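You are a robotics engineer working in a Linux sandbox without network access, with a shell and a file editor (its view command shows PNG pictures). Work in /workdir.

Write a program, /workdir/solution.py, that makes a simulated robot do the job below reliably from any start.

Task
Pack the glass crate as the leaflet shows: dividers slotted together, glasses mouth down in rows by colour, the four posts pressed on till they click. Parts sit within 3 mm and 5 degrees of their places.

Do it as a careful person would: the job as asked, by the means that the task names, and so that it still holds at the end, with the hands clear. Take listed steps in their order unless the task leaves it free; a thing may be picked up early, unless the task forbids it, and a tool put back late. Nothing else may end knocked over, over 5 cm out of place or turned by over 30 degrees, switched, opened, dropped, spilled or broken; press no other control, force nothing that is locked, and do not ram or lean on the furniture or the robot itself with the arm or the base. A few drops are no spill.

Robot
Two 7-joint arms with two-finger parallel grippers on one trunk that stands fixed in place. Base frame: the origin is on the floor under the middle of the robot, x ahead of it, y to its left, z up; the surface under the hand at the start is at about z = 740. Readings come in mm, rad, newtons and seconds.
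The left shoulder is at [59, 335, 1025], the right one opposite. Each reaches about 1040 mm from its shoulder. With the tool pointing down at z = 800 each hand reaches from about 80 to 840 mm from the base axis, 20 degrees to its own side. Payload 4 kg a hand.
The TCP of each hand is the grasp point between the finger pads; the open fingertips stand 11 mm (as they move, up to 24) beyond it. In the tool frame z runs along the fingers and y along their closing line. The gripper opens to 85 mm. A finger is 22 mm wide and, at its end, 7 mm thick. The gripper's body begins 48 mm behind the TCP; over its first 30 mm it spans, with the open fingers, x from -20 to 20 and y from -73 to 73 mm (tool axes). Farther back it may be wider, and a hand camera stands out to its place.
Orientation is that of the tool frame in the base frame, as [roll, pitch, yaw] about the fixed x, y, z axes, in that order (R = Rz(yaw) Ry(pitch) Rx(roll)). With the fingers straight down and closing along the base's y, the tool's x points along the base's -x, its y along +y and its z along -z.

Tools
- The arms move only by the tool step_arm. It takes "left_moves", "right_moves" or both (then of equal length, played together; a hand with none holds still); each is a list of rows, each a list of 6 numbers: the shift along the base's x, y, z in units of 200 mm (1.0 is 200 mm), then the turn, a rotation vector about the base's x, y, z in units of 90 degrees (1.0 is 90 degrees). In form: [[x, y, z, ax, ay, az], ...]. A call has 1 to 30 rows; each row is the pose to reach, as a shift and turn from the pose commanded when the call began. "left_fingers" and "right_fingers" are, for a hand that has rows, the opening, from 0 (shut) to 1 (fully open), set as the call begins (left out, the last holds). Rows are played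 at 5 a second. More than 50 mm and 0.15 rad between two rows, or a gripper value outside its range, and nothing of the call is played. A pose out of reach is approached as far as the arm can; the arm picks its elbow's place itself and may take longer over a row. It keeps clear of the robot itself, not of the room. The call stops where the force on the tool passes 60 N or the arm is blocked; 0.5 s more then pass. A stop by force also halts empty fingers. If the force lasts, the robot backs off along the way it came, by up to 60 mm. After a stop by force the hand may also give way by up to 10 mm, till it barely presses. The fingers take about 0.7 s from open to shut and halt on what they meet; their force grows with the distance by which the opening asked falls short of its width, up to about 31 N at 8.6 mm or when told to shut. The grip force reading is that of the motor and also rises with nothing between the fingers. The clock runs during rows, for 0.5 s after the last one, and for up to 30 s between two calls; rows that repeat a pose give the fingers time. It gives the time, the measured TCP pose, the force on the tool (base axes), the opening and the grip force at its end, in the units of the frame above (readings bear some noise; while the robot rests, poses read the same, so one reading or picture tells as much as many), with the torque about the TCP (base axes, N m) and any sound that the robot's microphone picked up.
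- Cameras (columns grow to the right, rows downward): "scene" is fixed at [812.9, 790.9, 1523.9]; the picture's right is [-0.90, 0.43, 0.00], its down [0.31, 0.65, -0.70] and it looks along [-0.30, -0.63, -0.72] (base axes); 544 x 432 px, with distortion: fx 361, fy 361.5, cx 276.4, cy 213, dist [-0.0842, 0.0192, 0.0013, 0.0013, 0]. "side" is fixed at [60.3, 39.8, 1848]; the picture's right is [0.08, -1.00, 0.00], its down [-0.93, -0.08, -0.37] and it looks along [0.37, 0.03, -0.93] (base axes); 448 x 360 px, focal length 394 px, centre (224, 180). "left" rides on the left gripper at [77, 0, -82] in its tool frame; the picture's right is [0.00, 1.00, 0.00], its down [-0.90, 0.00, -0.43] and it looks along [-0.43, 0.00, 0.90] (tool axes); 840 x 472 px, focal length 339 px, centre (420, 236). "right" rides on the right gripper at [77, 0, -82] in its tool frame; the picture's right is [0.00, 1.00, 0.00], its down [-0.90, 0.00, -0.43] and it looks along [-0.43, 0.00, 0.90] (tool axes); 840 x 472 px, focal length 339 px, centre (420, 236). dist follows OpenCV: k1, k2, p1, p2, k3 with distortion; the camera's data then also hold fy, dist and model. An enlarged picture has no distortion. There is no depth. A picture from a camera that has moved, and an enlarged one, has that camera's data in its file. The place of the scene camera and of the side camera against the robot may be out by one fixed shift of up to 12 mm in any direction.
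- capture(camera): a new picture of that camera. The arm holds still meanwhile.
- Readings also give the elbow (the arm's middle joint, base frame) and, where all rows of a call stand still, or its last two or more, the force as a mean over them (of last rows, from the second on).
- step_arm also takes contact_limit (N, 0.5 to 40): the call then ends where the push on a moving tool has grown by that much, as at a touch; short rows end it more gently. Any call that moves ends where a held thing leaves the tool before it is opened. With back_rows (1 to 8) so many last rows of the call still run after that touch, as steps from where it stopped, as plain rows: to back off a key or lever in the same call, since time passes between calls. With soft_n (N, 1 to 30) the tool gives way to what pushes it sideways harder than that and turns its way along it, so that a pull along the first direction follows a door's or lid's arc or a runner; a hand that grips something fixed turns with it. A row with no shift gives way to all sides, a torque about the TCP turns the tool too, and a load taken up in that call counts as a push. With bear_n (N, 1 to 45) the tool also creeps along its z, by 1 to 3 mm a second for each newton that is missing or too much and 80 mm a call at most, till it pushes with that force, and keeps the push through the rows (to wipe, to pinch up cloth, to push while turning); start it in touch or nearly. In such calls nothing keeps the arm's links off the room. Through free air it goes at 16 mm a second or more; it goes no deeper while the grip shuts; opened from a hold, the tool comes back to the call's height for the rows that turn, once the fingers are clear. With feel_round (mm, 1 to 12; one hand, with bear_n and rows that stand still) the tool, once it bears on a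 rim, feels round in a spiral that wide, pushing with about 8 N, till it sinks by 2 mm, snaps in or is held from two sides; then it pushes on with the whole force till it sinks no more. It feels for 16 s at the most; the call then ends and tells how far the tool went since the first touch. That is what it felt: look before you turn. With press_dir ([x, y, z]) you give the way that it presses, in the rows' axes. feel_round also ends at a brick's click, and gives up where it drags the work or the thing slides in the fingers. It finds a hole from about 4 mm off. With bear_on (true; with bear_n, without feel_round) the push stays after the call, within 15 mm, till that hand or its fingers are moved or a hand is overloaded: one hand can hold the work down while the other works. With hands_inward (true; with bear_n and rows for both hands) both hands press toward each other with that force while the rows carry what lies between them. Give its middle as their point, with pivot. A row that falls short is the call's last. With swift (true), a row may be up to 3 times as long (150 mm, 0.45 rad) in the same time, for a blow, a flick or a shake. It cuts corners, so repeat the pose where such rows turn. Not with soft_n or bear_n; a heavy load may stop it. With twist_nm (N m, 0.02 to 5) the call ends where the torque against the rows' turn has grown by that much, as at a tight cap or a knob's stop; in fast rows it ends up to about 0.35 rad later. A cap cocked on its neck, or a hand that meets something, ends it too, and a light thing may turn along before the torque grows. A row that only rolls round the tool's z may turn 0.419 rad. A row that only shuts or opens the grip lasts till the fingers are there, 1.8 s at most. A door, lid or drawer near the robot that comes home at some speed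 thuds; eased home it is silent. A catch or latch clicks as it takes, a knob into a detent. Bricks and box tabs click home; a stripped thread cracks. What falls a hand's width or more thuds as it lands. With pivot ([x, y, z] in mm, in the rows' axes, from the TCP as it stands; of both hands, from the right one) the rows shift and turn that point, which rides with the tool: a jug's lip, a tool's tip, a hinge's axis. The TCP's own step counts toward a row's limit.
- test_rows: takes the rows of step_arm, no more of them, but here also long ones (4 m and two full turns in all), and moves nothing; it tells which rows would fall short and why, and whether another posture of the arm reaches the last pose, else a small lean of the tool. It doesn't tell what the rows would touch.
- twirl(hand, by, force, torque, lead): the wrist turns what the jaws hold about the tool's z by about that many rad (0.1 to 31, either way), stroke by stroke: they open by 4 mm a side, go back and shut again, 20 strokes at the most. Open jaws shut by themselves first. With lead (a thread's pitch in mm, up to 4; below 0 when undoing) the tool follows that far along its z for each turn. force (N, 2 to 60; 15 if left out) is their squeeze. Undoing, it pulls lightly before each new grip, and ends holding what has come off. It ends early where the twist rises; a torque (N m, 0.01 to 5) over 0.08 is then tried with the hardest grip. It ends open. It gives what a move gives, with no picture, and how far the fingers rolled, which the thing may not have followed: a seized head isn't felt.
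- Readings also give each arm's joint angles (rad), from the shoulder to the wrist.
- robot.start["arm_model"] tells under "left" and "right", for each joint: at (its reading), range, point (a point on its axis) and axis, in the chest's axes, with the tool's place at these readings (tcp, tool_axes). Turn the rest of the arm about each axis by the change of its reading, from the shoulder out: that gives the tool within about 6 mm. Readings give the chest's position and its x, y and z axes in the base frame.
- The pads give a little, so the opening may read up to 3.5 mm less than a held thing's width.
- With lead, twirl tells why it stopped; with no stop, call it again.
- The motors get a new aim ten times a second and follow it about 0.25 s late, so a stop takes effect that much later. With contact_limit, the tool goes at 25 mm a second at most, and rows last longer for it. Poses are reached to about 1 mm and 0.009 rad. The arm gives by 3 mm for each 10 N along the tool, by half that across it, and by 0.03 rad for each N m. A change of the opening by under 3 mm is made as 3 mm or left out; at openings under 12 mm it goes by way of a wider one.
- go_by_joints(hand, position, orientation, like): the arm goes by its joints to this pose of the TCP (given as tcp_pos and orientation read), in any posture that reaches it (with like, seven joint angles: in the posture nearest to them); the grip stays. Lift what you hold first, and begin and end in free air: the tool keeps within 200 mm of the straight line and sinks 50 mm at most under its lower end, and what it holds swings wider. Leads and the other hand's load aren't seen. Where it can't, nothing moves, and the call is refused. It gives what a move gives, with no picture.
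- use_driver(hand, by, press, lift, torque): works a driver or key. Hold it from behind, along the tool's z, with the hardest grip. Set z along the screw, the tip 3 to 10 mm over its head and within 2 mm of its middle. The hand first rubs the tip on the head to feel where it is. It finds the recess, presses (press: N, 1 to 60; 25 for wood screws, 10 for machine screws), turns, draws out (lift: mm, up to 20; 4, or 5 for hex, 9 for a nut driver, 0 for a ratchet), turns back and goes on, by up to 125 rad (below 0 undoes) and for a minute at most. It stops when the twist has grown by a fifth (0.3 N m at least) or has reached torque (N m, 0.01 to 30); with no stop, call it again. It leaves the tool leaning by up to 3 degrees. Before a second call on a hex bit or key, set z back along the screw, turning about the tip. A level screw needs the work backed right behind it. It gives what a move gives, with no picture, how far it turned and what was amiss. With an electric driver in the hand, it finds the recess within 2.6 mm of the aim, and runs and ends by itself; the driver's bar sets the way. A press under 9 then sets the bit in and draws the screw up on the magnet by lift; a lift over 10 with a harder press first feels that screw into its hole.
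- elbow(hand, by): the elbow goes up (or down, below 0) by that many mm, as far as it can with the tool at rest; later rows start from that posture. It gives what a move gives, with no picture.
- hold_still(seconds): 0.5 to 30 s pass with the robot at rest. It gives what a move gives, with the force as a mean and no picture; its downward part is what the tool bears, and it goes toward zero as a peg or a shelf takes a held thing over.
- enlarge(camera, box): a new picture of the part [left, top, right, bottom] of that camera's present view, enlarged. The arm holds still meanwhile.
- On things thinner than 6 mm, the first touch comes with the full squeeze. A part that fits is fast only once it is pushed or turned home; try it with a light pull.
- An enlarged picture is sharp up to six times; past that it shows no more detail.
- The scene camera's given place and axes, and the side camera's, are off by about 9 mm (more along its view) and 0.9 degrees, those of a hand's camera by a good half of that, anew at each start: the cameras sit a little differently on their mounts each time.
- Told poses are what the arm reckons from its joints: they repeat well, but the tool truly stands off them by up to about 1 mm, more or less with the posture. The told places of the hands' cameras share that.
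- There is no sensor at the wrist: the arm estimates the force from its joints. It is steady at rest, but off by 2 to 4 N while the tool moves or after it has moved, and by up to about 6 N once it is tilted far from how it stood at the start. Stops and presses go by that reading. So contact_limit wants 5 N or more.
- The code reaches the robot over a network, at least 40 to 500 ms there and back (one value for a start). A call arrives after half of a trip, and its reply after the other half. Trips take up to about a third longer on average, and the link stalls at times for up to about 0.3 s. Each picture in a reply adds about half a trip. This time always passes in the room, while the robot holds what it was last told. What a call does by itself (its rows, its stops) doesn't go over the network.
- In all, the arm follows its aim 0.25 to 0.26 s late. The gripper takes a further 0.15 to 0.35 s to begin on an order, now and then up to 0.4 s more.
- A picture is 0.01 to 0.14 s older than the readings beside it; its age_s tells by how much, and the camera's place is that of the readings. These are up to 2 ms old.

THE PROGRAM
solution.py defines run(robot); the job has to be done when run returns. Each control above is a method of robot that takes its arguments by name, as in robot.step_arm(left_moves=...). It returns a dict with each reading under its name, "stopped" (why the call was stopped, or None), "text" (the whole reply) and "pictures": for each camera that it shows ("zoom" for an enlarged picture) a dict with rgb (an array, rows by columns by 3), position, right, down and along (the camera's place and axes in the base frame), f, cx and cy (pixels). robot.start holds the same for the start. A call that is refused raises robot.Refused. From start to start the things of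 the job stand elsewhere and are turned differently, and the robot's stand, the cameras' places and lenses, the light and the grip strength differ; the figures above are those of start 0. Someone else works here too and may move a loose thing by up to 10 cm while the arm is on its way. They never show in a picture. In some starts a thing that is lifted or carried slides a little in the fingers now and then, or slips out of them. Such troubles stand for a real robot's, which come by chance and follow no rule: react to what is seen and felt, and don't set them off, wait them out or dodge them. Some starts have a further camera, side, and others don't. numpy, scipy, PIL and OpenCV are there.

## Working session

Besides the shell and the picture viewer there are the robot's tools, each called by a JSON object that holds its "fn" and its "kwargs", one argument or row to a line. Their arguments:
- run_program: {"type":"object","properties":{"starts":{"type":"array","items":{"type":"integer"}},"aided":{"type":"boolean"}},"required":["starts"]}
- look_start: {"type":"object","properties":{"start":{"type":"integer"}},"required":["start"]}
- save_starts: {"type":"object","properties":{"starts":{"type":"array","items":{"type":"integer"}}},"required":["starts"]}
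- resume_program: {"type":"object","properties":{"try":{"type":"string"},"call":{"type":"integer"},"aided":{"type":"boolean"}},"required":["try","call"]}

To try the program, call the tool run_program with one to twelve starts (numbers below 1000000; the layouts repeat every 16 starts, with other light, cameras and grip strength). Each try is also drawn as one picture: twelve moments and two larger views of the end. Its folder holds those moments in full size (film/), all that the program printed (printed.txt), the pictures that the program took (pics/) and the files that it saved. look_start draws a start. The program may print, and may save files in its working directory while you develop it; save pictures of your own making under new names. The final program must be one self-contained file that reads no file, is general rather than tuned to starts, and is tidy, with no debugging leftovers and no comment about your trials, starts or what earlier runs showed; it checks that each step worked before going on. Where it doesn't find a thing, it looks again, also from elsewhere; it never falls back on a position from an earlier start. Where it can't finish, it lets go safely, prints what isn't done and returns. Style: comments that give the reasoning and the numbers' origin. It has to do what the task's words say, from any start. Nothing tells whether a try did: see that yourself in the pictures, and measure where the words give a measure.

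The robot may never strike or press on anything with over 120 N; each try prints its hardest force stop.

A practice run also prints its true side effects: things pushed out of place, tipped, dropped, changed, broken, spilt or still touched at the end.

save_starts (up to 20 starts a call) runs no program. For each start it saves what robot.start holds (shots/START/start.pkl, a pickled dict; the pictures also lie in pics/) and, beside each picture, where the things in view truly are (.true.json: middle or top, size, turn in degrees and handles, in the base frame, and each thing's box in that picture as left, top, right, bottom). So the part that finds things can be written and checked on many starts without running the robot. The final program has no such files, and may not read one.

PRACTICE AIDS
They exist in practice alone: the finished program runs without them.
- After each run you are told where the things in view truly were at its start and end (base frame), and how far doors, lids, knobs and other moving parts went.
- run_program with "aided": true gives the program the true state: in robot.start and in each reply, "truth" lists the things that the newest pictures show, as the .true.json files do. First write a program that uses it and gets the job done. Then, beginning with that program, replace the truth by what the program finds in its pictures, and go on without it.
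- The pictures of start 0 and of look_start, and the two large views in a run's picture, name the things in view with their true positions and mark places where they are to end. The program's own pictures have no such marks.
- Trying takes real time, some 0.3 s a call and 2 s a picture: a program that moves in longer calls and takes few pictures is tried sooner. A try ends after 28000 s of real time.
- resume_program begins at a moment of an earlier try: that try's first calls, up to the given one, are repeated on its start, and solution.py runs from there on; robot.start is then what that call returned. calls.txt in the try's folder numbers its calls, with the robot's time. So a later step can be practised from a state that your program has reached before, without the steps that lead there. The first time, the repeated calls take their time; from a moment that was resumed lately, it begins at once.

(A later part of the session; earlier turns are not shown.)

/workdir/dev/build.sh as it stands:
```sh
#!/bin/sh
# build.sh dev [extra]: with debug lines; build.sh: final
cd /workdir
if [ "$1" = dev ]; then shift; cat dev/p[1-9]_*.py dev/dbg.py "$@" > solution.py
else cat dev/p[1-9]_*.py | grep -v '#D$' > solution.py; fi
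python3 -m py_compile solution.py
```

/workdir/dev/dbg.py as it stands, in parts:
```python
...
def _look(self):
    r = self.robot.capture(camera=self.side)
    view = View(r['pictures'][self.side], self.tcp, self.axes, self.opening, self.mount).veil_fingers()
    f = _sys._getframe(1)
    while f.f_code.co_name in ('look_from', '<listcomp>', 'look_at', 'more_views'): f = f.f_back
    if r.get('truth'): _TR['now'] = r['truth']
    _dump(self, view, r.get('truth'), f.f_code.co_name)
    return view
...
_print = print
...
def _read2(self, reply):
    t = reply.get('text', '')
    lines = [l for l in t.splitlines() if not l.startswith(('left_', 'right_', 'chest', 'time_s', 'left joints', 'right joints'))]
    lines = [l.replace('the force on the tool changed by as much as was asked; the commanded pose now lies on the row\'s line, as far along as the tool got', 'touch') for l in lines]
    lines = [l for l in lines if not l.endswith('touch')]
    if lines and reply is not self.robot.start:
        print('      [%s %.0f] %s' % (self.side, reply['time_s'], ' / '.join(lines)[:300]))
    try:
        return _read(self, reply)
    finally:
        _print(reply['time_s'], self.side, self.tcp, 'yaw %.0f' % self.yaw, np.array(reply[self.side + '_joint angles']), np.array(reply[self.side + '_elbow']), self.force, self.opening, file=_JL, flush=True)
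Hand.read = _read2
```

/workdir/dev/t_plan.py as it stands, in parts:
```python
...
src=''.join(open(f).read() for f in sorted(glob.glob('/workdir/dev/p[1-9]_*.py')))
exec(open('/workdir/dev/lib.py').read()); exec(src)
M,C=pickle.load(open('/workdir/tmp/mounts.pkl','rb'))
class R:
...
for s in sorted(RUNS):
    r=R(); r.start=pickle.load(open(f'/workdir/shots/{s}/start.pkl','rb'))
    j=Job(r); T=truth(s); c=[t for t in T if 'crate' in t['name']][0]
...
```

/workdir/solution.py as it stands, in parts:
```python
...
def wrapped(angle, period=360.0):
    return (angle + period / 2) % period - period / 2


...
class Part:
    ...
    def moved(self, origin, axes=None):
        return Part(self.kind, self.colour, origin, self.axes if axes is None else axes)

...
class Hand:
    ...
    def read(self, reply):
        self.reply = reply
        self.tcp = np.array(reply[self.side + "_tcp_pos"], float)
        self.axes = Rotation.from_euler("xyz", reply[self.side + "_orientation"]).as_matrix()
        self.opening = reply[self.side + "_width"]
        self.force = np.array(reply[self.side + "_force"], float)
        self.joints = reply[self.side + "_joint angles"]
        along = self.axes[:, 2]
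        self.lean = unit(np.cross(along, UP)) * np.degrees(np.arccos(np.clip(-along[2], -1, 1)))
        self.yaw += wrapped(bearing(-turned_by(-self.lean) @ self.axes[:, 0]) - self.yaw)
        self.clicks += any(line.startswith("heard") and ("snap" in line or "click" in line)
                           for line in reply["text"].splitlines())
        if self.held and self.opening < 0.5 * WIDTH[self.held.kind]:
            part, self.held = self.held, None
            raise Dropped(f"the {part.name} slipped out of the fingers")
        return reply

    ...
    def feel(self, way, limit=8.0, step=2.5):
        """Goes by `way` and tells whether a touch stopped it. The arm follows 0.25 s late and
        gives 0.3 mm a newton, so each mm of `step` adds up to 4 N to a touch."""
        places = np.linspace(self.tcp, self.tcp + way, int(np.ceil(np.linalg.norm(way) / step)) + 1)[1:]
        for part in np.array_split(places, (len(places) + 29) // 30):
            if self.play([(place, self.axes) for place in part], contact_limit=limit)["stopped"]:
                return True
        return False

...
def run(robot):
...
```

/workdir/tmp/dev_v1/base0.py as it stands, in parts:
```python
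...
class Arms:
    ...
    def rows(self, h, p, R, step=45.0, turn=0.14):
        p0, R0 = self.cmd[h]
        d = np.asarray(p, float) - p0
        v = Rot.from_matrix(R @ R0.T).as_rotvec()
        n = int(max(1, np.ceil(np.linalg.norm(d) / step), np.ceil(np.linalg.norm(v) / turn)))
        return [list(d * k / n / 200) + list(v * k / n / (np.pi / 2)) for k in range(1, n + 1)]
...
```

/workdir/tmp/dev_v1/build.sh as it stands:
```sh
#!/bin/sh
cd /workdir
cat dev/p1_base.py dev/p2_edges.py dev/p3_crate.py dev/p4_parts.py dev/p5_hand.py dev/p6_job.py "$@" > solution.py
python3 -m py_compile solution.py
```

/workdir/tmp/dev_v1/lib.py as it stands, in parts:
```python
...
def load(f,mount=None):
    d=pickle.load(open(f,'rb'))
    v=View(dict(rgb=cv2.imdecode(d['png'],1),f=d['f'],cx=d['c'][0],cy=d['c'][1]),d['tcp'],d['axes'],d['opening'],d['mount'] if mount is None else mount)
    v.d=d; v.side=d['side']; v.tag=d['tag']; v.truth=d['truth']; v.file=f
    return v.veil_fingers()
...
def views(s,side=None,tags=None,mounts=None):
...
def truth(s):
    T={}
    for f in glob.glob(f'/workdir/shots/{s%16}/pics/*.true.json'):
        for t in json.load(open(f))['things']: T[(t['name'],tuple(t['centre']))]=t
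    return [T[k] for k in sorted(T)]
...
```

{"fn": "run_program", "kwargs": {
  "starts": [16,19,21,26],
  "aided": true
}}

```text
start 16: the program crashed; ended at 11 s after 3 calls; force stops 0; side effects: none; picture: runs/010_start16/film.png
truly, at the start (base frame, mm): glass crate middle [470.0, 57.0, 768.0], turned 2.0 degrees; white divider middle [473.0, 340.0, 766.0], turned -94.0 degrees; black divider middle [583.0, 332.0, 766.0], turned -94.0 degrees; white divider middle [418.0, 344.0, 766.0], turned -94.0 degrees; black divider middle [528.0, 336.0, 766.0], turned -94.0 degrees; green glass middle [337.0, -124.0, 781.0], turned -113.0 degrees; green glass middle [440.0, -313.0, 781.0], turned -90.0 degrees; green glass middle [690.0, -284.0, 773.0], turned -149.0 degrees; orange glass middle [340.0, -313.0, 781.0], turned -90.0 degrees; orange glass middle [440.0, -137.0, 781.0], turned -90.0 degrees; orange glass middle [540.0, -137.0, 781.0], turned -90.0 degrees; blue glass middle [340.0, -225.0, 781.0], turned -90.0 degrees; blue glass middle [440.0, -225.0, 781.0], turned -90.0 degrees; blue glass middle [509.0, -321.0, 781.0], turned -94.0 degrees; stacking post middle [392.0, 432.0, 759.0], turned 108.0 degrees; stacking post middle [374.0, 356.0, 759.0], turned -83.0 degrees
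truly, at the end (base frame, mm): glass crate middle [470.0, 57.0, 768.0], turned 2.0 degrees; white divider middle [473.0, 340.0, 766.0], turned -94.0 degrees; black divider middle [583.0, 332.0, 766.0], turned -94.0 degrees; white divider middle [418.0, 344.0, 766.0], turned -94.0 degrees; black divider middle [528.0, 336.0, 766.0], turned -94.0 degrees; green glass middle [337.0, -124.0, 781.0], turned -113.0 degrees; green glass middle [440.0, -313.0, 781.0], turned -90.0 degrees; green glass middle [690.0, -284.0, 773.0], turned -149.0 degrees; orange glass middle [340.0, -313.0, 781.0], turned -90.0 degrees; orange glass middle [440.0, -137.0, 781.0], turned -90.0 degrees; orange glass middle [540.0, -137.0, 781.0], turned -90.0 degrees; blue glass middle [340.0, -225.0, 781.0], turned -90.0 degrees; blue glass middle [440.0, -225.0, 781.0], turned -90.0 degrees; blue glass middle [509.0, -321.0, 781.0], turned -94.0 degrees; stacking post middle [392.0, 432.0, 759.0], turned 108.0 degrees; stacking post middle [374.0, 356.0, 759.0], turned -83.0 degrees
Traceback (most recent call last):
  File "solution.py", line 1516, in run
    job.do()
    ~~~~~~^^
  File "solution.py", line 1495, in do
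    self.prepare()
    ~~~~~~~~~~~~^^
  File "solution.py", line 1184, in prepare
    again = hand.look()
  File "solution.py", line 1539, in _look
    _dump(self, view, r.get('truth'), f.f_code.co_name)
    ~~~~~^^^^^^^^^^^^^^^^^^^^^^^^^^^^^^^^^^^^^^^^^^^^^^
  File "solution.py", line 1530, in _dump
    side=hand.side, mount=hand.mount.copy(), truth=truth, tag=tag, time=hand.reply['time_s'], yaw=hand.yaw, tilt=hand.tilt), open('w%03d_%s.pkl' % (_N[0], tag), 'wb'))
                                                                                                                 ^^^^^^^^^
AttributeError: 'Hand' object has no attribute 'tilt'

start 19: the program crashed; ended at 10 s after 3 calls; force stops 0; side effects: none; picture: runs/010_start19/film.png
truly, at the start (base frame, mm): glass crate middle [517.0, 9.0, 768.0], turned -90.0 degrees; white divider middle [551.0, 339.0, 766.0], turned -95.0 degrees; black divider middle [660.0, 330.0, 766.0], turned -95.0 degrees; white divider middle [496.0, 343.0, 766.0], turned -95.0 degrees; black divider middle [605.0, 335.0, 766.0], turned -95.0 degrees; green glass middle [428.0, -208.0, 781.0], turned -88.0 degrees; green glass middle [532.0, -381.0, 781.0], turned -88.0 degrees; green glass middle [748.0, -127.0, 773.0], turned -103.0 degrees; orange glass middle [432.0, -384.0, 781.0], turned -88.0 degrees; orange glass middle [528.0, -205.0, 781.0], turned -88.0 degrees; orange glass middle [628.0, -203.0, 781.0], turned -88.0 degrees; blue glass middle [419.0, -303.0, 781.0], turned 54.0 degrees; blue glass middle [530.0, -293.0, 781.0], turned -88.0 degrees; blue glass middle [660.0, -347.0, 781.0], turned 56.0 degrees; stacking post middle [407.0, 444.0, 759.0], turned -70.0 degrees; stacking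 post middle [439.0, 356.0, 759.0], turned 6.0 degrees
truly, at the end (base frame, mm): glass crate middle [517.0, 9.0, 768.0], turned -90.0 degrees; white divider middle [551.0, 339.0, 766.0], turned -95.0 degrees; black divider middle [660.0, 330.0, 766.0], turned -95.0 degrees; white divider middle [496.0, 343.0, 766.0], turned -95.0 degrees; black divider middle [605.0, 335.0, 766.0], turned -95.0 degrees; green glass middle [428.0, -208.0, 781.0], turned -88.0 degrees; green glass middle [532.0, -381.0, 781.0], turned -88.0 degrees; green glass middle [748.0, -127.0, 773.0], turned -103.0 degrees; orange glass middle [432.0, -384.0, 781.0], turned -88.0 degrees; orange glass middle [528.0, -205.0, 781.0], turned -88.0 degrees; orange glass middle [628.0, -203.0, 781.0], turned -88.0 degrees; blue glass middle [419.0, -303.0, 781.0], turned 54.0 degrees; blue glass middle [530.0, -293.0, 781.0], turned -88.0 degrees; blue glass middle [660.0, -347.0, 781.0], turned 56.0 degrees; stacking post middle [407.0, 444.0, 759.0], turned -70.0 degrees; stacking post middle [439.0, 356.0, 759.0], turned 6.0 degrees
Traceback (most recent call last):
  File "solution.py", line 1516, in run
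    job.do()
    ~~~~~~^^
  File "solution.py", line 1495, in do
    self.prepare()
    ~~~~~~~~~~~~^^
  File "solution.py", line 1184, in prepare
    again = hand.look()
  File "solution.py", line 1539, in _look
    _dump(self, view, r.get('truth'), f.f_code.co_name)
    ~~~~~^^^^^^^^^^^^^^^^^^^^^^^^^^^^^^^^^^^^^^^^^^^^^^
  File "solution.py", line 1530, in _dump
    side=hand.side, mount=hand.mount.copy(), truth=truth, tag=tag, time=hand.reply['time_s'], yaw=hand.yaw, tilt=hand.tilt), open('w%03d_%s.pkl' % (_N[0], tag), 'wb'))
                                                                                                                 ^^^^^^^^^
AttributeError: 'Hand' object has no attribute 'tilt'

start 21: the program crashed; ended at 10 s after 3 calls; force stops 0; side effects: none; picture: runs/010_start21/film.png
truly, at the start (base frame, mm): glass crate middle [417.0, 114.0, 768.0], turned -85.0 degrees; white divider middle [455.0, 414.0, 766.0], turned -91.0 degrees; black divider middle [565.0, 412.0, 766.0], turned -91.0 degrees; white divider middle [400.0, 415.0, 766.0], turned -91.0 degrees; black divider middle [510.0, 413.0, 766.0], turned -91.0 degrees; green glass middle [329.0, -84.0, 781.0], turned -139.0 degrees; green glass middle [439.0, -281.0, 781.0], turned -96.0 degrees; green glass middle [547.0, -203.0, 781.0], turned -96.0 degrees; orange glass middle [339.0, -271.0, 781.0], turned -96.0 degrees; orange glass middle [456.0, -106.0, 781.0], turned -96.0 degrees; orange glass middle [556.0, -116.0, 781.0], turned -96.0 degrees; blue glass middle [348.0, -183.0, 781.0], turned -96.0 degrees; blue glass middle [418.0, -185.0, 781.0], turned 176.0 degrees; blue glass middle [538.0, -291.0, 781.0], turned -96.0 degrees; stacking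 post middle [394.0, 575.0, 751.0], turned 73.0 degrees; stacking post middle [331.0, 446.0, 768.0], turned -91.0 degrees
truly, at the end (base frame, mm): glass crate middle [417.0, 114.0, 768.0], turned -85.0 degrees; white divider middle [455.0, 414.0, 766.0], turned -91.0 degrees; black divider middle [565.0, 412.0, 766.0], turned -91.0 degrees; white divider middle [400.0, 415.0, 766.0], turned -91.0 degrees; black divider middle [510.0, 413.0, 766.0], turned -91.0 degrees; green glass middle [329.0, -84.0, 781.0], turned -139.0 degrees; green glass middle [439.0, -281.0, 781.0], turned -96.0 degrees; green glass middle [547.0, -203.0, 781.0], turned -96.0 degrees; orange glass middle [339.0, -271.0, 781.0], turned -96.0 degrees; orange glass middle [456.0, -106.0, 781.0], turned -96.0 degrees; orange glass middle [556.0, -116.0, 781.0], turned -96.0 degrees; blue glass middle [348.0, -183.0, 781.0], turned -96.0 degrees; blue glass middle [418.0, -185.0, 781.0], turned 176.0 degrees; blue glass middle [538.0, -291.0, 781.0], turned -96.0 degrees; stacking post middle [394.0, 575.0, 751.0], turned 73.0 degrees; stacking post middle [331.0, 446.0, 768.0], turned -91.0 degrees
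Traceback (most recent call last):
  File "solution.py", line 1516, in run
    job.do()
    ~~~~~~^^
  File "solution.py", line 1495, in do
    self.prepare()
    ~~~~~~~~~~~~^^
  File "solution.py", line 1184, in prepare
    again = hand.look()
  File "solution.py", line 1539, in _look
    _dump(self, view, r.get('truth'), f.f_code.co_name)
    ~~~~~^^^^^^^^^^^^^^^^^^^^^^^^^^^^^^^^^^^^^^^^^^^^^^
  File "solution.py", line 1530, in _dump
    side=hand.side, mount=hand.mount.copy(), truth=truth, tag=tag, time=hand.reply['time_s'], yaw=hand.yaw, tilt=hand.tilt), open('w%03d_%s.pkl' % (_N[0], tag), 'wb'))
                                                                                                                 ^^^^^^^^^
AttributeError: 'Hand' object has no attribute 'tilt'

start 26: the program crashed; ended at 11 s after 3 calls; force stops 0; side effects: none; picture: runs/010_start26/film.png
truly, at the start (base frame, mm): glass crate middle [419.0, 110.0, 768.0], turned -84.0 degrees; white divider middle [475.0, 473.0, 766.0], turned -92.0 degrees; black divider middle [585.0, 468.0, 766.0], turned -92.0 degrees; white divider middle [420.0, 475.0, 766.0], turned -92.0 degrees; black divider middle [530.0, 471.0, 766.0], turned -92.0 degrees; green glass middle [328.0, -123.0, 781.0], turned -91.0 degrees; green glass middle [453.0, -291.0, 781.0], turned -31.0 degrees; green glass middle [669.0, -210.0, 773.0], turned 171.0 degrees; orange glass middle [351.0, -293.0, 781.0], turned 171.0 degrees; orange glass middle [413.0, -133.0, 781.0], turned -44.0 degrees; orange glass middle [625.0, -120.0, 773.0], turned -96.0 degrees; blue glass middle [327.0, -211.0, 781.0], turned -91.0 degrees; blue glass middle [427.0, -212.0, 781.0], turned -91.0 degrees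; blue glass middle [533.0, -262.0, 781.0], turned -92.0 degrees; stacking post middle [319.0, 558.0, 759.0], turned -93.0 degrees; stacking post middle [272.0, 509.0, 751.0], turned 175.0 degrees
truly, at the end (base frame, mm): glass crate middle [419.0, 110.0, 768.0], turned -84.0 degrees; white divider middle [475.0, 473.0, 766.0], turned -92.0 degrees; black divider middle [585.0, 468.0, 766.0], turned -92.0 degrees; white divider middle [420.0, 475.0, 766.0], turned -92.0 degrees; black divider middle [530.0, 471.0, 766.0], turned -92.0 degrees; green glass middle [328.0, -123.0, 781.0], turned -91.0 degrees; green glass middle [453.0, -291.0, 781.0], turned -31.0 degrees; green glass middle [669.0, -210.0, 773.0], turned 171.0 degrees; orange glass middle [351.0, -293.0, 781.0], turned 171.0 degrees; orange glass middle [413.0, -133.0, 781.0], turned -44.0 degrees; orange glass middle [625.0, -120.0, 773.0], turned -96.0 degrees; blue glass middle [327.0, -211.0, 781.0], turned -91.0 degrees; blue glass middle [427.0, -212.0, 781.0], turned -91.0 degrees; blue glass middle [533.0, -262.0, 781.0], turned -92.0 degrees; stacking post middle [319.0, 558.0, 759.0], turned -93.0 degrees; stacking post middle [272.0, 509.0, 751.0], turned 175.0 degrees
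Traceback (most recent call last):
  File "solution.py", line 1516, in run
    job.do()
    ~~~~~~^^
  File "solution.py", line 1495, in do
    self.prepare()
    ~~~~~~~~~~~~^^
  File "solution.py", line 1184, in prepare
    again = hand.look()
  File "solution.py", line 1539, in _look
    _dump(self, view, r.get('truth'), f.f_code.co_name)
    ~~~~~^^^^^^^^^^^^^^^^^^^^^^^^^^^^^^^^^^^^^^^^^^^^^^
  File "solution.py", line 1530, in _dump
    side=hand.side, mount=hand.mount.copy(), truth=truth, tag=tag, time=hand.reply['time_s'], yaw=hand.yaw, tilt=hand.tilt), open('w%03d_%s.pkl' % (_N[0], tag), 'wb'))
                                                                                                                 ^^^^^^^^^
AttributeError: 'Hand' object has no attribute 'tilt'
```

```bash
cd /workdir && sed -i 's/tilt=hand.tilt/lean=hand.lean, held=hand.held and dict(vars(hand.held))/' dev/dbg.py && sh dev/build.sh dev && cat > dev/mock.py <<'E'
# smoke test: a robot that does as told, with stored pictures
import sys,pickle,glob,os,copy
os.makedirs('/workdir/tmp/mock',exist_ok=True); os.chdir('/workdir/tmp/mock')
exec(open('/workdir/dev/lib.py').read())
M,C=pickle.load(open('/workdir/tmp/mounts.pkl','rb')); s=3
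VL=views(s,'left',('survey',),M); VR=views(s,'right',('survey',),M); T=truth(s)
exec(open('/workdir/solution.py').read())
c=[t for t in T if 'crate' in t['name']][0]; CR=np.array([*c['centre'][:2],wrapped(c['yaw'],90),740.])
fit_crate=lambda v,g,span=6:(g.copy(),0.9); search_crate=lambda *a:CR.copy(); mount_by_crate=lambda v,m,c:(m,c,.9)
label_redness=lambda v,c:40.*(abs(c[2]-CR[2]-270)<1)
_T,_g,_d,_p=Tray,find_glasses,find_dividers,find_posts
Tray=lambda v,*a:_T(VL,*a); find_glasses=lambda v,*a,**k:_g(VR,*a,**k); find_dividers=lambda v,*a,**k:_d(VL,*a,**k); find_posts=lambda v,*a,**k:_p(VL,*a,**k)
def _wrap(f):
    def g(view,part,*a):
        f(view,part,*a); p=part.moved(part.origin); p.share=.9; return p
    return g
seen_closely,seen_in_hand,seen_in_place=map(_wrap,(seen_closely,seen_in_hand,seen_in_place))
rng=np.random.default_rng(int(sys.argv[1]) if sys.argv[1:] else 0); P=float(sys.argv[2]) if sys.argv[2:] else 0
class R:
    class Refused(Exception): pass
    def __init__(self):
        self.start=pickle.load(open(f'/workdir/shots/{s}/start.pkl','rb')); self.r=dict(self.start); self.n=0
    def reply(self,**k):
        self.n+=1; self.r['time_s']=self.n; return {**self.r,'text':'','stopped':None,**k}
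    def capture(self,camera): return self.reply()
    def go_by_joints(self,hand,position,orientation,like):
        self.r[hand+'_tcp_pos']=position; self.r[hand+'_orientation']=orientation; self.r[hand+'_joint angles']=like; return self.reply()
    def step_arm(self,**k):
        h='left' if 'left_moves' in k else 'right'; rows=np.array(k[h+'_moves']); assert 1<=len(rows)<=30
        full=np.r_[np.zeros((1,6)),rows]; Rr=Rotation.from_rotvec(full[:,3:]*90,degrees=True)
        assert np.linalg.norm(np.diff(full[:,:3],axis=0),axis=1).max()*200<=50 and (Rr[1:]*Rr[:-1].inv()).magnitude().max()<=.15
        self.r[h+'_tcp_pos']=list(self.r[h+'_tcp_pos']+rows[-1,:3]*200)
        self.r[h+'_orientation']=list((Rr[-1]*Rotation.from_euler('xyz',self.r[h+'_orientation'])).as_euler('xyz'))
        if h+'_fingers' in k:
            f=sys._getframe()
            while f and 'grasp' not in f.f_locals: f=f.f_back
            self.r[h+'_width']=k[h+'_fingers']*85 or f.f_locals['grasp'].width
        if rng.random()<P/3: self.r[h+'_width']=0.
        if rng.random()<P: return self.reply(stopped='blocked')
        return self.reply(text='heard: snap' if k.get('contact_limit',0)>15 else '')
r=R(); run(r); _print=__builtins__.print; _print('calls',r.n)
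E
python3 dev/mock.py && grep -v "^   " tmp/mock/log.txt | cut -c1-150 | tail -12
```

```text
calls 436
chose green glass [ 747. -127.  773.] yaw 195 tilt -20 w 46+18 cost 1.54  t 161
chose orange glass [ 528. -205.  781.] yaw 195 tilt 0 w 46+18 cost 0.46  t 180
chose orange glass [ 627. -203.  781.] yaw 195 tilt 0 w 46+18 cost 0.17  t 199
chose orange glass [ 432. -384.  781.] yaw 180 tilt 0 w 46+18 cost 0.52  t 218
chose blue glass [ 659. -346.  781.] yaw 180 tilt 0 w 46+18 cost 0.83  t 237
chose blue glass [ 419. -303.  781.] yaw 180 tilt 0 w 46+18 cost 0.30  t 256
chose blue glass [ 530. -293.  781.] yaw 180 tilt 0 w 46+18 cost 0.83  t 275
found | post | red [410. 446. 759.] 0.86/0.90 lying -160 | red [413. 310. 759.] 0.81/0.88 lying 46 | red [440. 352. 759.] 0.79/0.90 lying 95 | red [43
chose red post [440. 352. 759.] yaw -85 tilt 40 w 22+10 cost 0.70  t 301
chose red post [410. 446. 759.] yaw -160 tilt 0 w 22+10 cost 2.31 SHIFT t 322
chose red post [413. 310. 759.] yaw 136 tilt 0 w 41+10 cost 2.70 SHIFT t 359
chose red post [438. 294. 759.] yaw -172 tilt 0 w 22+10 cost 2.83 SHIFT t 395
```

{"fn": "run_program", "kwargs": {
  "starts": [16,19,21,26],
  "aided": true
}}

```text
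start 16: the program ran to its end; ended at 413 s after 199 calls; force stops 0; side effects: none; picture: runs/011_start16/film.png
truly, at the start (base frame, mm): glass crate middle [470.0, 57.0, 768.0], turned 2.0 degrees; white divider middle [473.0, 340.0, 766.0], turned -94.0 degrees; black divider middle [583.0, 332.0, 766.0], turned -94.0 degrees; white divider middle [418.0, 344.0, 766.0], turned -94.0 degrees; black divider middle [528.0, 336.0, 766.0], turned -94.0 degrees; green glass middle [337.0, -124.0, 781.0], turned -113.0 degrees; green glass middle [440.0, -313.0, 781.0], turned -90.0 degrees; green glass middle [690.0, -284.0, 773.0], turned -149.0 degrees; orange glass middle [340.0, -313.0, 781.0], turned -90.0 degrees; orange glass middle [440.0, -137.0, 781.0], turned -90.0 degrees; orange glass middle [540.0, -137.0, 781.0], turned -90.0 degrees; blue glass middle [340.0, -225.0, 781.0], turned -90.0 degrees; blue glass middle [440.0, -225.0, 781.0], turned -90.0 degrees; blue glass middle [509.0, -321.0, 781.0], turned -94.0 degrees; stacking post middle [392.0, 432.0, 759.0], turned 108.0 degrees; stacking post middle [374.0, 356.0, 759.0], turned -83.0 degrees
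truly, at the end (base frame, mm): glass crate middle [470.0, 57.0, 768.0], turned 2.0 degrees; white divider middle [502.0, 58.0, 765.0], turned 91.0 degrees; black divider middle [471.0, 25.0, 765.0], turned -178.0 degrees; white divider middle [438.0, 56.0, 765.0], turned 92.0 degrees; black divider middle [495.0, 337.0, 762.0], turned -77.0 degrees; green glass middle [337.0, -124.0, 781.0], turned -113.0 degrees; green glass middle [440.0, -313.0, 781.0], turned -90.0 degrees; green glass middle [690.0, -284.0, 773.0], turned -149.0 degrees; orange glass middle [340.0, -313.0, 781.0], turned -90.0 degrees; orange glass middle [440.0, -137.0, 781.0], turned -90.0 degrees; orange glass middle [540.0, -137.0, 781.0], turned -90.0 degrees; blue glass middle [340.0, -225.0, 781.0], turned -90.0 degrees; blue glass middle [440.0, -225.0, 781.0], turned -90.0 degrees; blue glass middle [509.0, -321.0, 781.0], turned -94.0 degrees; stacking post middle [394.0, 432.0, 759.0], turned 20.0 degrees; stacking post middle [376.0, 356.0, 759.0], turned -8.0 degrees

start 19: the program ran to its end; ended at 1001 s after 549 calls; force stops 0; side effects: none; picture: runs/011_start19/film.png
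truly, at the start (base frame, mm): glass crate middle [517.0, 9.0, 768.0], turned -90.0 degrees; white divider middle [551.0, 339.0, 766.0], turned -95.0 degrees; black divider middle [660.0, 330.0, 766.0], turned -95.0 degrees; white divider middle [496.0, 343.0, 766.0], turned -95.0 degrees; black divider middle [605.0, 335.0, 766.0], turned -95.0 degrees; green glass middle [428.0, -208.0, 781.0], turned -88.0 degrees; green glass middle [532.0, -381.0, 781.0], turned -88.0 degrees; green glass middle [748.0, -127.0, 773.0], turned -103.0 degrees; orange glass middle [432.0, -384.0, 781.0], turned -88.0 degrees; orange glass middle [528.0, -205.0, 781.0], turned -88.0 degrees; orange glass middle [628.0, -203.0, 781.0], turned -88.0 degrees; blue glass middle [419.0, -303.0, 781.0], turned 54.0 degrees; blue glass middle [530.0, -293.0, 781.0], turned -88.0 degrees; blue glass middle [660.0, -347.0, 781.0], turned 56.0 degrees; stacking post middle [407.0, 444.0, 759.0], turned -70.0 degrees; stacking post middle [439.0, 356.0, 759.0], turned 6.0 degrees
truly, at the end (base frame, mm): glass crate middle [517.0, 10.0, 768.0], turned -90.0 degrees; white divider middle [517.0, -23.0, 765.0], turned -180.0 degrees; black divider middle [549.0, 10.0, 765.0], turned 90.0 degrees; white divider middle [517.0, 42.0, 765.0], turned -179.0 degrees; black divider middle [484.0, 10.0, 765.0], turned 90.0 degrees; green glass middle [580.0, 74.0, 780.0], turned -60.0 degrees; green glass middle [581.0, 10.0, 780.0], turned -58.0 degrees; green glass middle [582.0, -54.0, 780.0], turned -58.0 degrees; orange glass middle [517.0, -55.0, 780.0], turned -28.0 degrees; orange glass middle [516.0, 74.0, 780.0], turned -43.0 degrees; orange glass middle [517.0, 9.0, 780.0], turned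 -58.0 degrees; blue glass middle [452.0, 9.0, 780.0], turned 84.0 degrees; blue glass middle [453.0, -55.0, 780.0], turned -43.0 degrees; blue glass middle [451.0, 71.0, 780.0], turned 101.0 degrees; stacking post middle [622.0, 117.0, 808.0], turned 124.0 degrees; stacking post middle [410.0, 115.0, 808.0], turned 123.0 degrees

start 21: the program ran to its end; ended at 875 s after 481 calls; force stops 0; side effects: none; picture: runs/011_start21/film.png
truly, at the start (base frame, mm): glass crate middle [417.0, 114.0, 768.0], turned -85.0 degrees; white divider middle [455.0, 414.0, 766.0], turned -91.0 degrees; black divider middle [565.0, 412.0, 766.0], turned -91.0 degrees; white divider middle [400.0, 415.0, 766.0], turned -91.0 degrees; black divider middle [510.0, 413.0, 766.0], turned -91.0 degrees; green glass middle [329.0, -84.0, 781.0], turned -139.0 degrees; green glass middle [439.0, -281.0, 781.0], turned -96.0 degrees; green glass middle [547.0, -203.0, 781.0], turned -96.0 degrees; orange glass middle [339.0, -271.0, 781.0], turned -96.0 degrees; orange glass middle [456.0, -106.0, 781.0], turned -96.0 degrees; orange glass middle [556.0, -116.0, 781.0], turned -96.0 degrees; blue glass middle [348.0, -183.0, 781.0], turned -96.0 degrees; blue glass middle [418.0, -185.0, 781.0], turned 176.0 degrees; blue glass middle [538.0, -291.0, 781.0], turned -96.0 degrees; stacking post middle [394.0, 575.0, 751.0], turned 73.0 degrees; stacking post middle [331.0, 446.0, 768.0], turned -91.0 degrees
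truly, at the end (base frame, mm): glass crate middle [413.0, 111.0, 768.0], turned -87.0 degrees; white divider middle [416.0, 79.0, 765.0], turned -177.0 degrees; black divider middle [446.0, 113.0, 765.0], turned 93.0 degrees; white divider middle [412.0, 143.0, 765.0], turned -177.0 degrees; black divider middle [381.0, 109.0, 765.0], turned 93.0 degrees; green glass middle [477.0, 116.0, 780.0], turned -149.0 degrees; green glass middle [482.0, 51.0, 780.0], turned -61.0 degrees; green glass middle [473.0, 179.0, 780.0], turned -62.0 degrees; orange glass middle [419.0, 48.0, 780.0], turned -167.0 degrees; orange glass middle [410.0, 176.0, 780.0], turned -63.0 degrees; orange glass middle [414.0, 112.0, 780.0], turned -77.0 degrees; blue glass middle [345.0, 172.0, 780.0], turned -79.0 degrees; blue glass middle [354.0, 44.0, 780.0], turned -165.0 degrees; blue glass middle [349.0, 109.0, 780.0], turned -62.0 degrees; stacking post middle [514.0, 222.0, 808.0], turned -173.0 degrees; stacking post middle [302.0, 212.0, 808.0], turned -148.0 degrees

start 26: the program ran to its end; ended at 896 s after 482 calls; force stops 0; side effects: none; picture: runs/011_start26/film.png
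truly, at the start (base frame, mm): glass crate middle [419.0, 110.0, 768.0], turned -84.0 degrees; white divider middle [475.0, 473.0, 766.0], turned -92.0 degrees; black divider middle [585.0, 468.0, 766.0], turned -92.0 degrees; white divider middle [420.0, 475.0, 766.0], turned -92.0 degrees; black divider middle [530.0, 471.0, 766.0], turned -92.0 degrees; green glass middle [328.0, -123.0, 781.0], turned -91.0 degrees; green glass middle [453.0, -291.0, 781.0], turned -31.0 degrees; green glass middle [669.0, -210.0, 773.0], turned 171.0 degrees; orange glass middle [351.0, -293.0, 781.0], turned 171.0 degrees; orange glass middle [413.0, -133.0, 781.0], turned -44.0 degrees; orange glass middle [625.0, -120.0, 773.0], turned -96.0 degrees; blue glass middle [327.0, -211.0, 781.0], turned -91.0 degrees; blue glass middle [427.0, -212.0, 781.0], turned -91.0 degrees; blue glass middle [533.0, -262.0, 781.0], turned -92.0 degrees; stacking post middle [319.0, 558.0, 759.0], turned -93.0 degrees; stacking post middle [272.0, 509.0, 751.0], turned 175.0 degrees
truly, at the end (base frame, mm): glass crate middle [419.0, 110.0, 768.0], turned -84.0 degrees; white divider middle [422.0, 77.0, 765.0], turned -174.0 degrees; black divider middle [451.0, 113.0, 765.0], turned 95.0 degrees; white divider middle [416.0, 141.0, 765.0], turned -174.0 degrees; black divider middle [386.0, 106.0, 765.0], turned 96.0 degrees; green glass middle [489.0, 51.0, 780.0], turned -100.0 degrees; green glass middle [483.0, 115.0, 780.0], turned 5.0 degrees; green glass middle [476.0, 180.0, 780.0], turned -153.0 degrees; orange glass middle [425.0, 46.0, 780.0], turned -18.0 degrees; orange glass middle [413.0, 173.0, 780.0], turned -8.0 degrees; orange glass middle [419.0, 109.0, 780.0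], turned -60.0 degrees; blue glass middle [362.0, 40.0, 780.0], turned 125.0 degrees; blue glass middle [349.0, 167.0, 780.0], turned -55.0 degrees; blue glass middle [355.0, 103.0, 780.0], turned -70.0 degrees; stacking post middle [324.0, -6.0, 808.0], turned 162.0 degrees; stacking post middle [535.0, 14.0, 808.0], turned -51.0 degrees
```

```bash
cd /workdir; cat > dev/lg.sh <<'E'
#!/bin/sh
# notable lines of runs
for r in "$@"; do echo "== $r"; grep -n "Setback\|Not fin\|didn't\|FAILED\|unwinding\|felt round\|\[\(left\|right\) " $r/log.txt | grep -v "heard: snap$" | cut -c1-${W:-220}; echo "snaps $(grep -c 'heard: snap' $r/log.txt)"; done
E
sh dev/lg.sh runs/011_*; tail -42 runs/011_start16/log.txt | cut -c1-150
```

```text
== runs/011_start16
31:      [left 193] stopped in row 4 (left hand): the held thing left the tool; the commanded pose is now the measured one
32:Setback: the black divider slipped out of the fingers.
46:Setback: no black divider was found.
49:Setback: no black divider was found.
52:Setback: no black divider was found.
55:Setback: no black divider was found.
58:Setback: no black divider was found.
59:Not finished: the black divider couldn't be packed in 5 tries
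snaps 0
== runs/011_start19
117:The blue glass didn't go in.
155:      [left 645] the left tool went since the first touch: [-0.2, 1.1, -1.6] / heard: snap / stopped in row 2 (left hand): it sank and bears again, or is held from two sides; the commanded pose is now the measured on
156:   felt round 1.0652073271656946 [-2.1  0.6  1.4]  left tool went since the first touch: [-0.2, 1.1, -1.6] / chest position: [0.2, -0.0, 1024.8] / chest axes: [[1.0, 0.0, -0.0001], [0.0, 1.0, 0.0], [0.0001, 0.0, 1.0]
172:      [left 719] the left tool went since the first touch: [-0.8, 0.8, -7.5] / heard: snap / stopped in row 2 (left hand): it sank and bears again, or is held from two sides; the commanded pose is now the measured on
173:   felt round 1.677410414769156 [-2.4  0.8  3.2]  left tool went since the first touch: [-0.8, 0.8, -7.5] / chest position: [0.2, -0.0, 1024.8] / chest axes: [[1.0, 0.0, -0.0001], [0.0, 1.0, 0.0], [0.0001, 0.0, 1.0]]
196:Setback: the red post isn't where it was.
208:Setback: the crate wasn't where it had been.
213:Setback: the crate wasn't where it had been.
218:Setback: the crate wasn't where it had been.
219:Setback: the red post wouldn't go in.
229:Setback: the crate wasn't where it had been.
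snaps 6
== runs/011_start21
183:      [left 778] the left tool went since the first touch: [-7.6, 2.0, 0.1]
184:   felt round 0.7477447486030542 [-13.  -4.  10.] , 1.735, 0.068, 1.04, -0.01] / right_elbow: [208.1, -364.1, 1417.1] / left joints allow a turn about the tool's z of: [5.934, 0.0] / the left tool went since the firs
190:unwinding left [1.62, 0.552, 0.056, 2.18, 1.19, 0.958, -2.649]
snaps 4
== runs/011_start26
188:unwinding left [1.609, 0.559, 0.096, 2.126, 1.131, 0.941, -2.55]
snaps 4
chose white divider [472. 339. 766.] yaw -95 tilt 0 w 4+20 cost 0.56  t 123.8
   refind [-0.22  0.22 -0.38] 0.99
   gripped 4.0 39.8 [ 0.38 -0.14 -0.79] [-1.  -1.6 -0.2]
   place yaw 91 cost 0.18
   held [ 0.2   0.09 -0.1 ] tilt 0.3 0.97 w 4.0
   crate [ 0.36 -0.1  -0.12  0.16] 0.78
   aimed [ 0.01 -0.15 44.31]
   lowered [0.31 0.25 0.61] [-2.8  1.9  4.2] True
   crate [-0.8  -0.33  0.14 -0.02] 0.88
   check [-1.08 -0.02  1.44] 0.5 deg 0.88
chose black divider [526. 335. 766.] yaw -95 tilt 0 w 4+20 cost 0.86  t 173.9
   refind [ 0.65  0.45 -0.41] 1.0
   gripped 4.0 39.9 [0.06 0.04 0.18] [-0.5 -0.5  0.1]
      [left 193] stopped in row 4 (left hand): the held thing left the tool; the commanded pose is now the measured one
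Setback: the black divider slipped out of the fingers.
found | divider | black [581. 331. 766.] 0.39/0.87
chose black divider [581. 331. 766.] yaw -94 tilt 0 w 4+20 cost 0.87  t 210.1
   refind [ 0.47  0.01 -0.28] 1.0
   gripped 4.0 39.8 [ 0.02  0.04 -0.24] [-0.5 -0.7 -0.5]
   place yaw 181 cost 0.49
   held [ 0.28 -0.11  2.46] tilt 0.1 1.0 w 4.0
   crate [ 0.63  0.94 -0.09  0.27] 0.82
   aimed [ 0.06  0.01 45.44]
   lowered [-0.24 -0.39 -2.16] [-1.4 -0.4 -0.5] True
   crate [-0.42 -0.37  0.03  0.12] 0.86
   check [0.71 0.13 0.2 ] 0.3 deg 0.86
found | divider
found | divider
Setback: no black divider was found.
found | divider
found | divider
Setback: no black divider was found.
found | divider
found | divider
Setback: no black divider was found.
found | divider
found | divider
Setback: no black divider was found.
found | divider
found | divider
Setback: no black divider was found.
Not finished: the black divider couldn't be packed in 5 tries
```

```bash
cd /workdir && ls && ls dev runs && wc -l dev/p*.py && cat dev/build.sh dev/lg.sh dev/lib.py dev/dbg.py
```

```text
__pycache__
dev
pics
runs
shots
solution.py
start0
summ.py
tmp
dev:
base0.py
base1.py
build.sh
dbg.py
exp1.py
exp2.py
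exp3.py
exp4.py
exp5.py
fing.py
geo1.py
geo2.py
handshape.py
lg.sh
lib.py
mock.py
mont.py
p1_base.py
p2_edges.py
p3_crate.py
p4_parts.py
p5_hand.py
p6_job.py
room.py
t_bundle.py
t_col.py
t_cr.py
t_find.py
t_fing.py
t_g.py
t_g2.py
t_lab.py
t_meas.py
t_meas2.py
t_mount.py
t_p2.py
t_p3.py
t_plan.py
t_tray.py
vis0.py

runs:
002_start0
003_start0
004_start0
005_start0
006_start1
006_start8
007_start0
007_start10
007_start11
007_start13
007_start14
007_start2
007_start3
007_start4
007_start5
007_start6
007_start7
007_start9
008_start0
009_start5
009_start9
010_start16
010_start19
010_start21
010_start26
011_start16
011_start19
011_start21
011_start26
   76 dev/p1_base.py
  196 dev/p2_edges.py
  166 dev/p3_crate.py
  351 dev/p4_parts.py
  216 dev/p5_hand.py
  515 dev/p6_job.py
 1520 total
#!/bin/sh
# build.sh dev [extra]: with debug lines; build.sh: final
cd /workdir
if [ "$1" = dev ]; then shift; cat dev/p[1-9]_*.py dev/dbg.py "$@" > solution.py
else cat dev/p[1-9]_*.py | grep -v '#D$' > solution.py; fi
python3 -m py_compile solution.py
#!/bin/sh
# notable lines of runs
for r in "$@"; do echo "== $r"; grep -n "Setback\|Not fin\|didn't\|FAILED\|unwinding\|felt round\|\[\(left\|right\) " $r/log.txt | grep -v "heard: snap$" | cut -c1-${W:-220}; echo "snaps $(grep -c 'heard: snap' $r/log.txt)"; done
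import sys,pickle,time,glob,json,os
_parts=[p for p in('p1_base','p2_edges','p3_crate','p4_parts') if os.path.exists(f'/workdir/dev/{p}.py')]
exec(''.join(open(f'/workdir/dev/{p}.py').read() for p in _parts))
np.set_printoptions(precision=2,suppress=True,linewidth=200)
from PIL import Image, ImageDraw
def load(f,mount=None):
    d=pickle.load(open(f,'rb'))
    v=View(dict(rgb=cv2.imdecode(d['png'],1),f=d['f'],cx=d['c'][0],cy=d['c'][1]),d['tcp'],d['axes'],d['opening'],d['mount'] if mount is None else mount)
    v.d=d; v.side=d['side']; v.tag=d['tag']; v.truth=d['truth']; v.file=f
    return v.veil_fingers()
RUNS={int(p.split('start')[1]):p for p in glob.glob('/workdir/runs/00[67]_start*')}
def views(s,side=None,tags=None,mounts=None):
    out=[]
    for f in sorted(glob.glob(RUNS[s]+'/w*.pkl')):
        if tags and not any(f.endswith(t+'.pkl') for t in tags): continue
        v=load(f)
        if side and v.side!=side: continue
        if mounts: v.remount(mounts[s,v.side]); v.veil_fingers()
        out.append(v)
    return out
def truth(s):
    T={}
    for f in glob.glob(f'/workdir/shots/{s%16}/pics/*.true.json'):
        for t in json.load(open(f))['things']: T[(t['name'],tuple(t['centre']))]=t
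    return [T[k] for k in sorted(T)]
def crop(v,centre,half,scale,edges=None,pts=None):
    c=v.project(np.array(centre,float)) if len(centre)==3 else np.array(centre,float)
    hx,hy=(half,half) if np.isscalar(half) else half
    M=np.array([[scale,0,-(c[0]-hx-0.5)*scale-0.5],[0,scale,-(c[1]-hy-0.5)*scale-0.5]])
    im=cv2.warpAffine(v.rgb,M,(int(2*hx*scale),int(2*hy*scale)),flags=cv2.INTER_CUBIC)
    P=[]
    if edges is not None: P.append((edges[:,0],(255,255,0)))
    if pts is not None: P.append((np.array(pts,float),(0,255,255)))
    for p,col in P:
        for u in (v.project(p)-c+[hx,hy])*scale-0.5:
            if np.abs(u).max()<1e4: cv2.circle(im,(int(u[0]*16),int(u[1]*16)),14,col,-1,cv2.LINE_AA,4)
    return im
def sheet(ims,cols,out='/workdir/tmp/o.png',labels=None):
    w=max(i.shape[1] for i in ims);h=max(i.shape[0] for i in ims)
    W=np.zeros((h*((len(ims)+cols-1)//cols),w*cols,3),np.uint8)
    for k,i in enumerate(ims):
        if i.ndim==2: i=np.dstack([i]*3)
        i=np.ascontiguousarray(np.clip(i,0,255).astype(np.uint8))
        if labels: cv2.putText(i,str(labels[k]),(3,12),0,0.4,(255,255,0),1,cv2.LINE_AA)
        W[h*(k//cols):h*(k//cols)+i.shape[0],w*(k%cols):w*(k%cols)+i.shape[1]]=i
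    Image.fromarray(W).save(out)


# ===== development only =====
import pickle as _pk, sys as _sys
np.set_printoptions(precision=2, suppress=True, linewidth=200)
_N = [0]
_TR = {}
def _dump(hand, view, truth, tag):
    _pk.dump(dict(png=cv2.imencode('.png', view.rgb)[1], f=view.focus, c=view.middle, tcp=view.tcp, axes=view.axes, opening=view.opening,
                  side=hand.side, mount=hand.mount.copy(), truth=truth, tag=tag, time=hand.reply['time_s'], yaw=hand.yaw, lean=hand.lean, held=hand.held and dict(vars(hand.held))), open('w%03d_%s.pkl' % (_N[0], tag), 'wb'))
    view.number = _N[0]
    _N[0] += 1
def _look(self):
    r = self.robot.capture(camera=self.side)
    view = View(r['pictures'][self.side], self.tcp, self.axes, self.opening, self.mount).veil_fingers()
    f = _sys._getframe(1)
    while f.f_code.co_name in ('look_from', '<listcomp>', 'look_at', 'more_views'): f = f.f_back
    if r.get('truth'): _TR['now'] = r['truth']
    _dump(self, view, r.get('truth'), f.f_code.co_name)
    return view
Hand.look = _look
_LOG = open('log.txt', 'w')
_print = print
def print(*a, **k):
    _print(*a, **k, file=_LOG, flush=True)
_read = Hand.read
_JL = open('joints.txt', 'w')
def _read2(self, reply):
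    t = reply.get('text', '')
    lines = [l for l in t.splitlines() if not l.startswith(('left_', 'right_', 'chest', 'time_s', 'left joints', 'right joints'))]
    lines = [l.replace('the force on the tool changed by as much as was asked; the commanded pose now lies on the row\'s line, as far along as the tool got', 'touch') for l in lines]
    lines = [l for l in lines if not l.endswith('touch')]
    if lines and reply is not self.robot.start:
        print('      [%s %.0f] %s' % (self.side, reply['time_s'], ' / '.join(lines)[:300]))
    try:
        return _read(self, reply)
    finally:
        _print(reply['time_s'], self.side, self.tcp, 'yaw %.0f' % self.yaw, np.array(reply[self.side + '_joint angles']), np.array(reply[self.side + '_elbow']), self.force, self.opening, file=_JL, flush=True)
Hand.read = _read2
```

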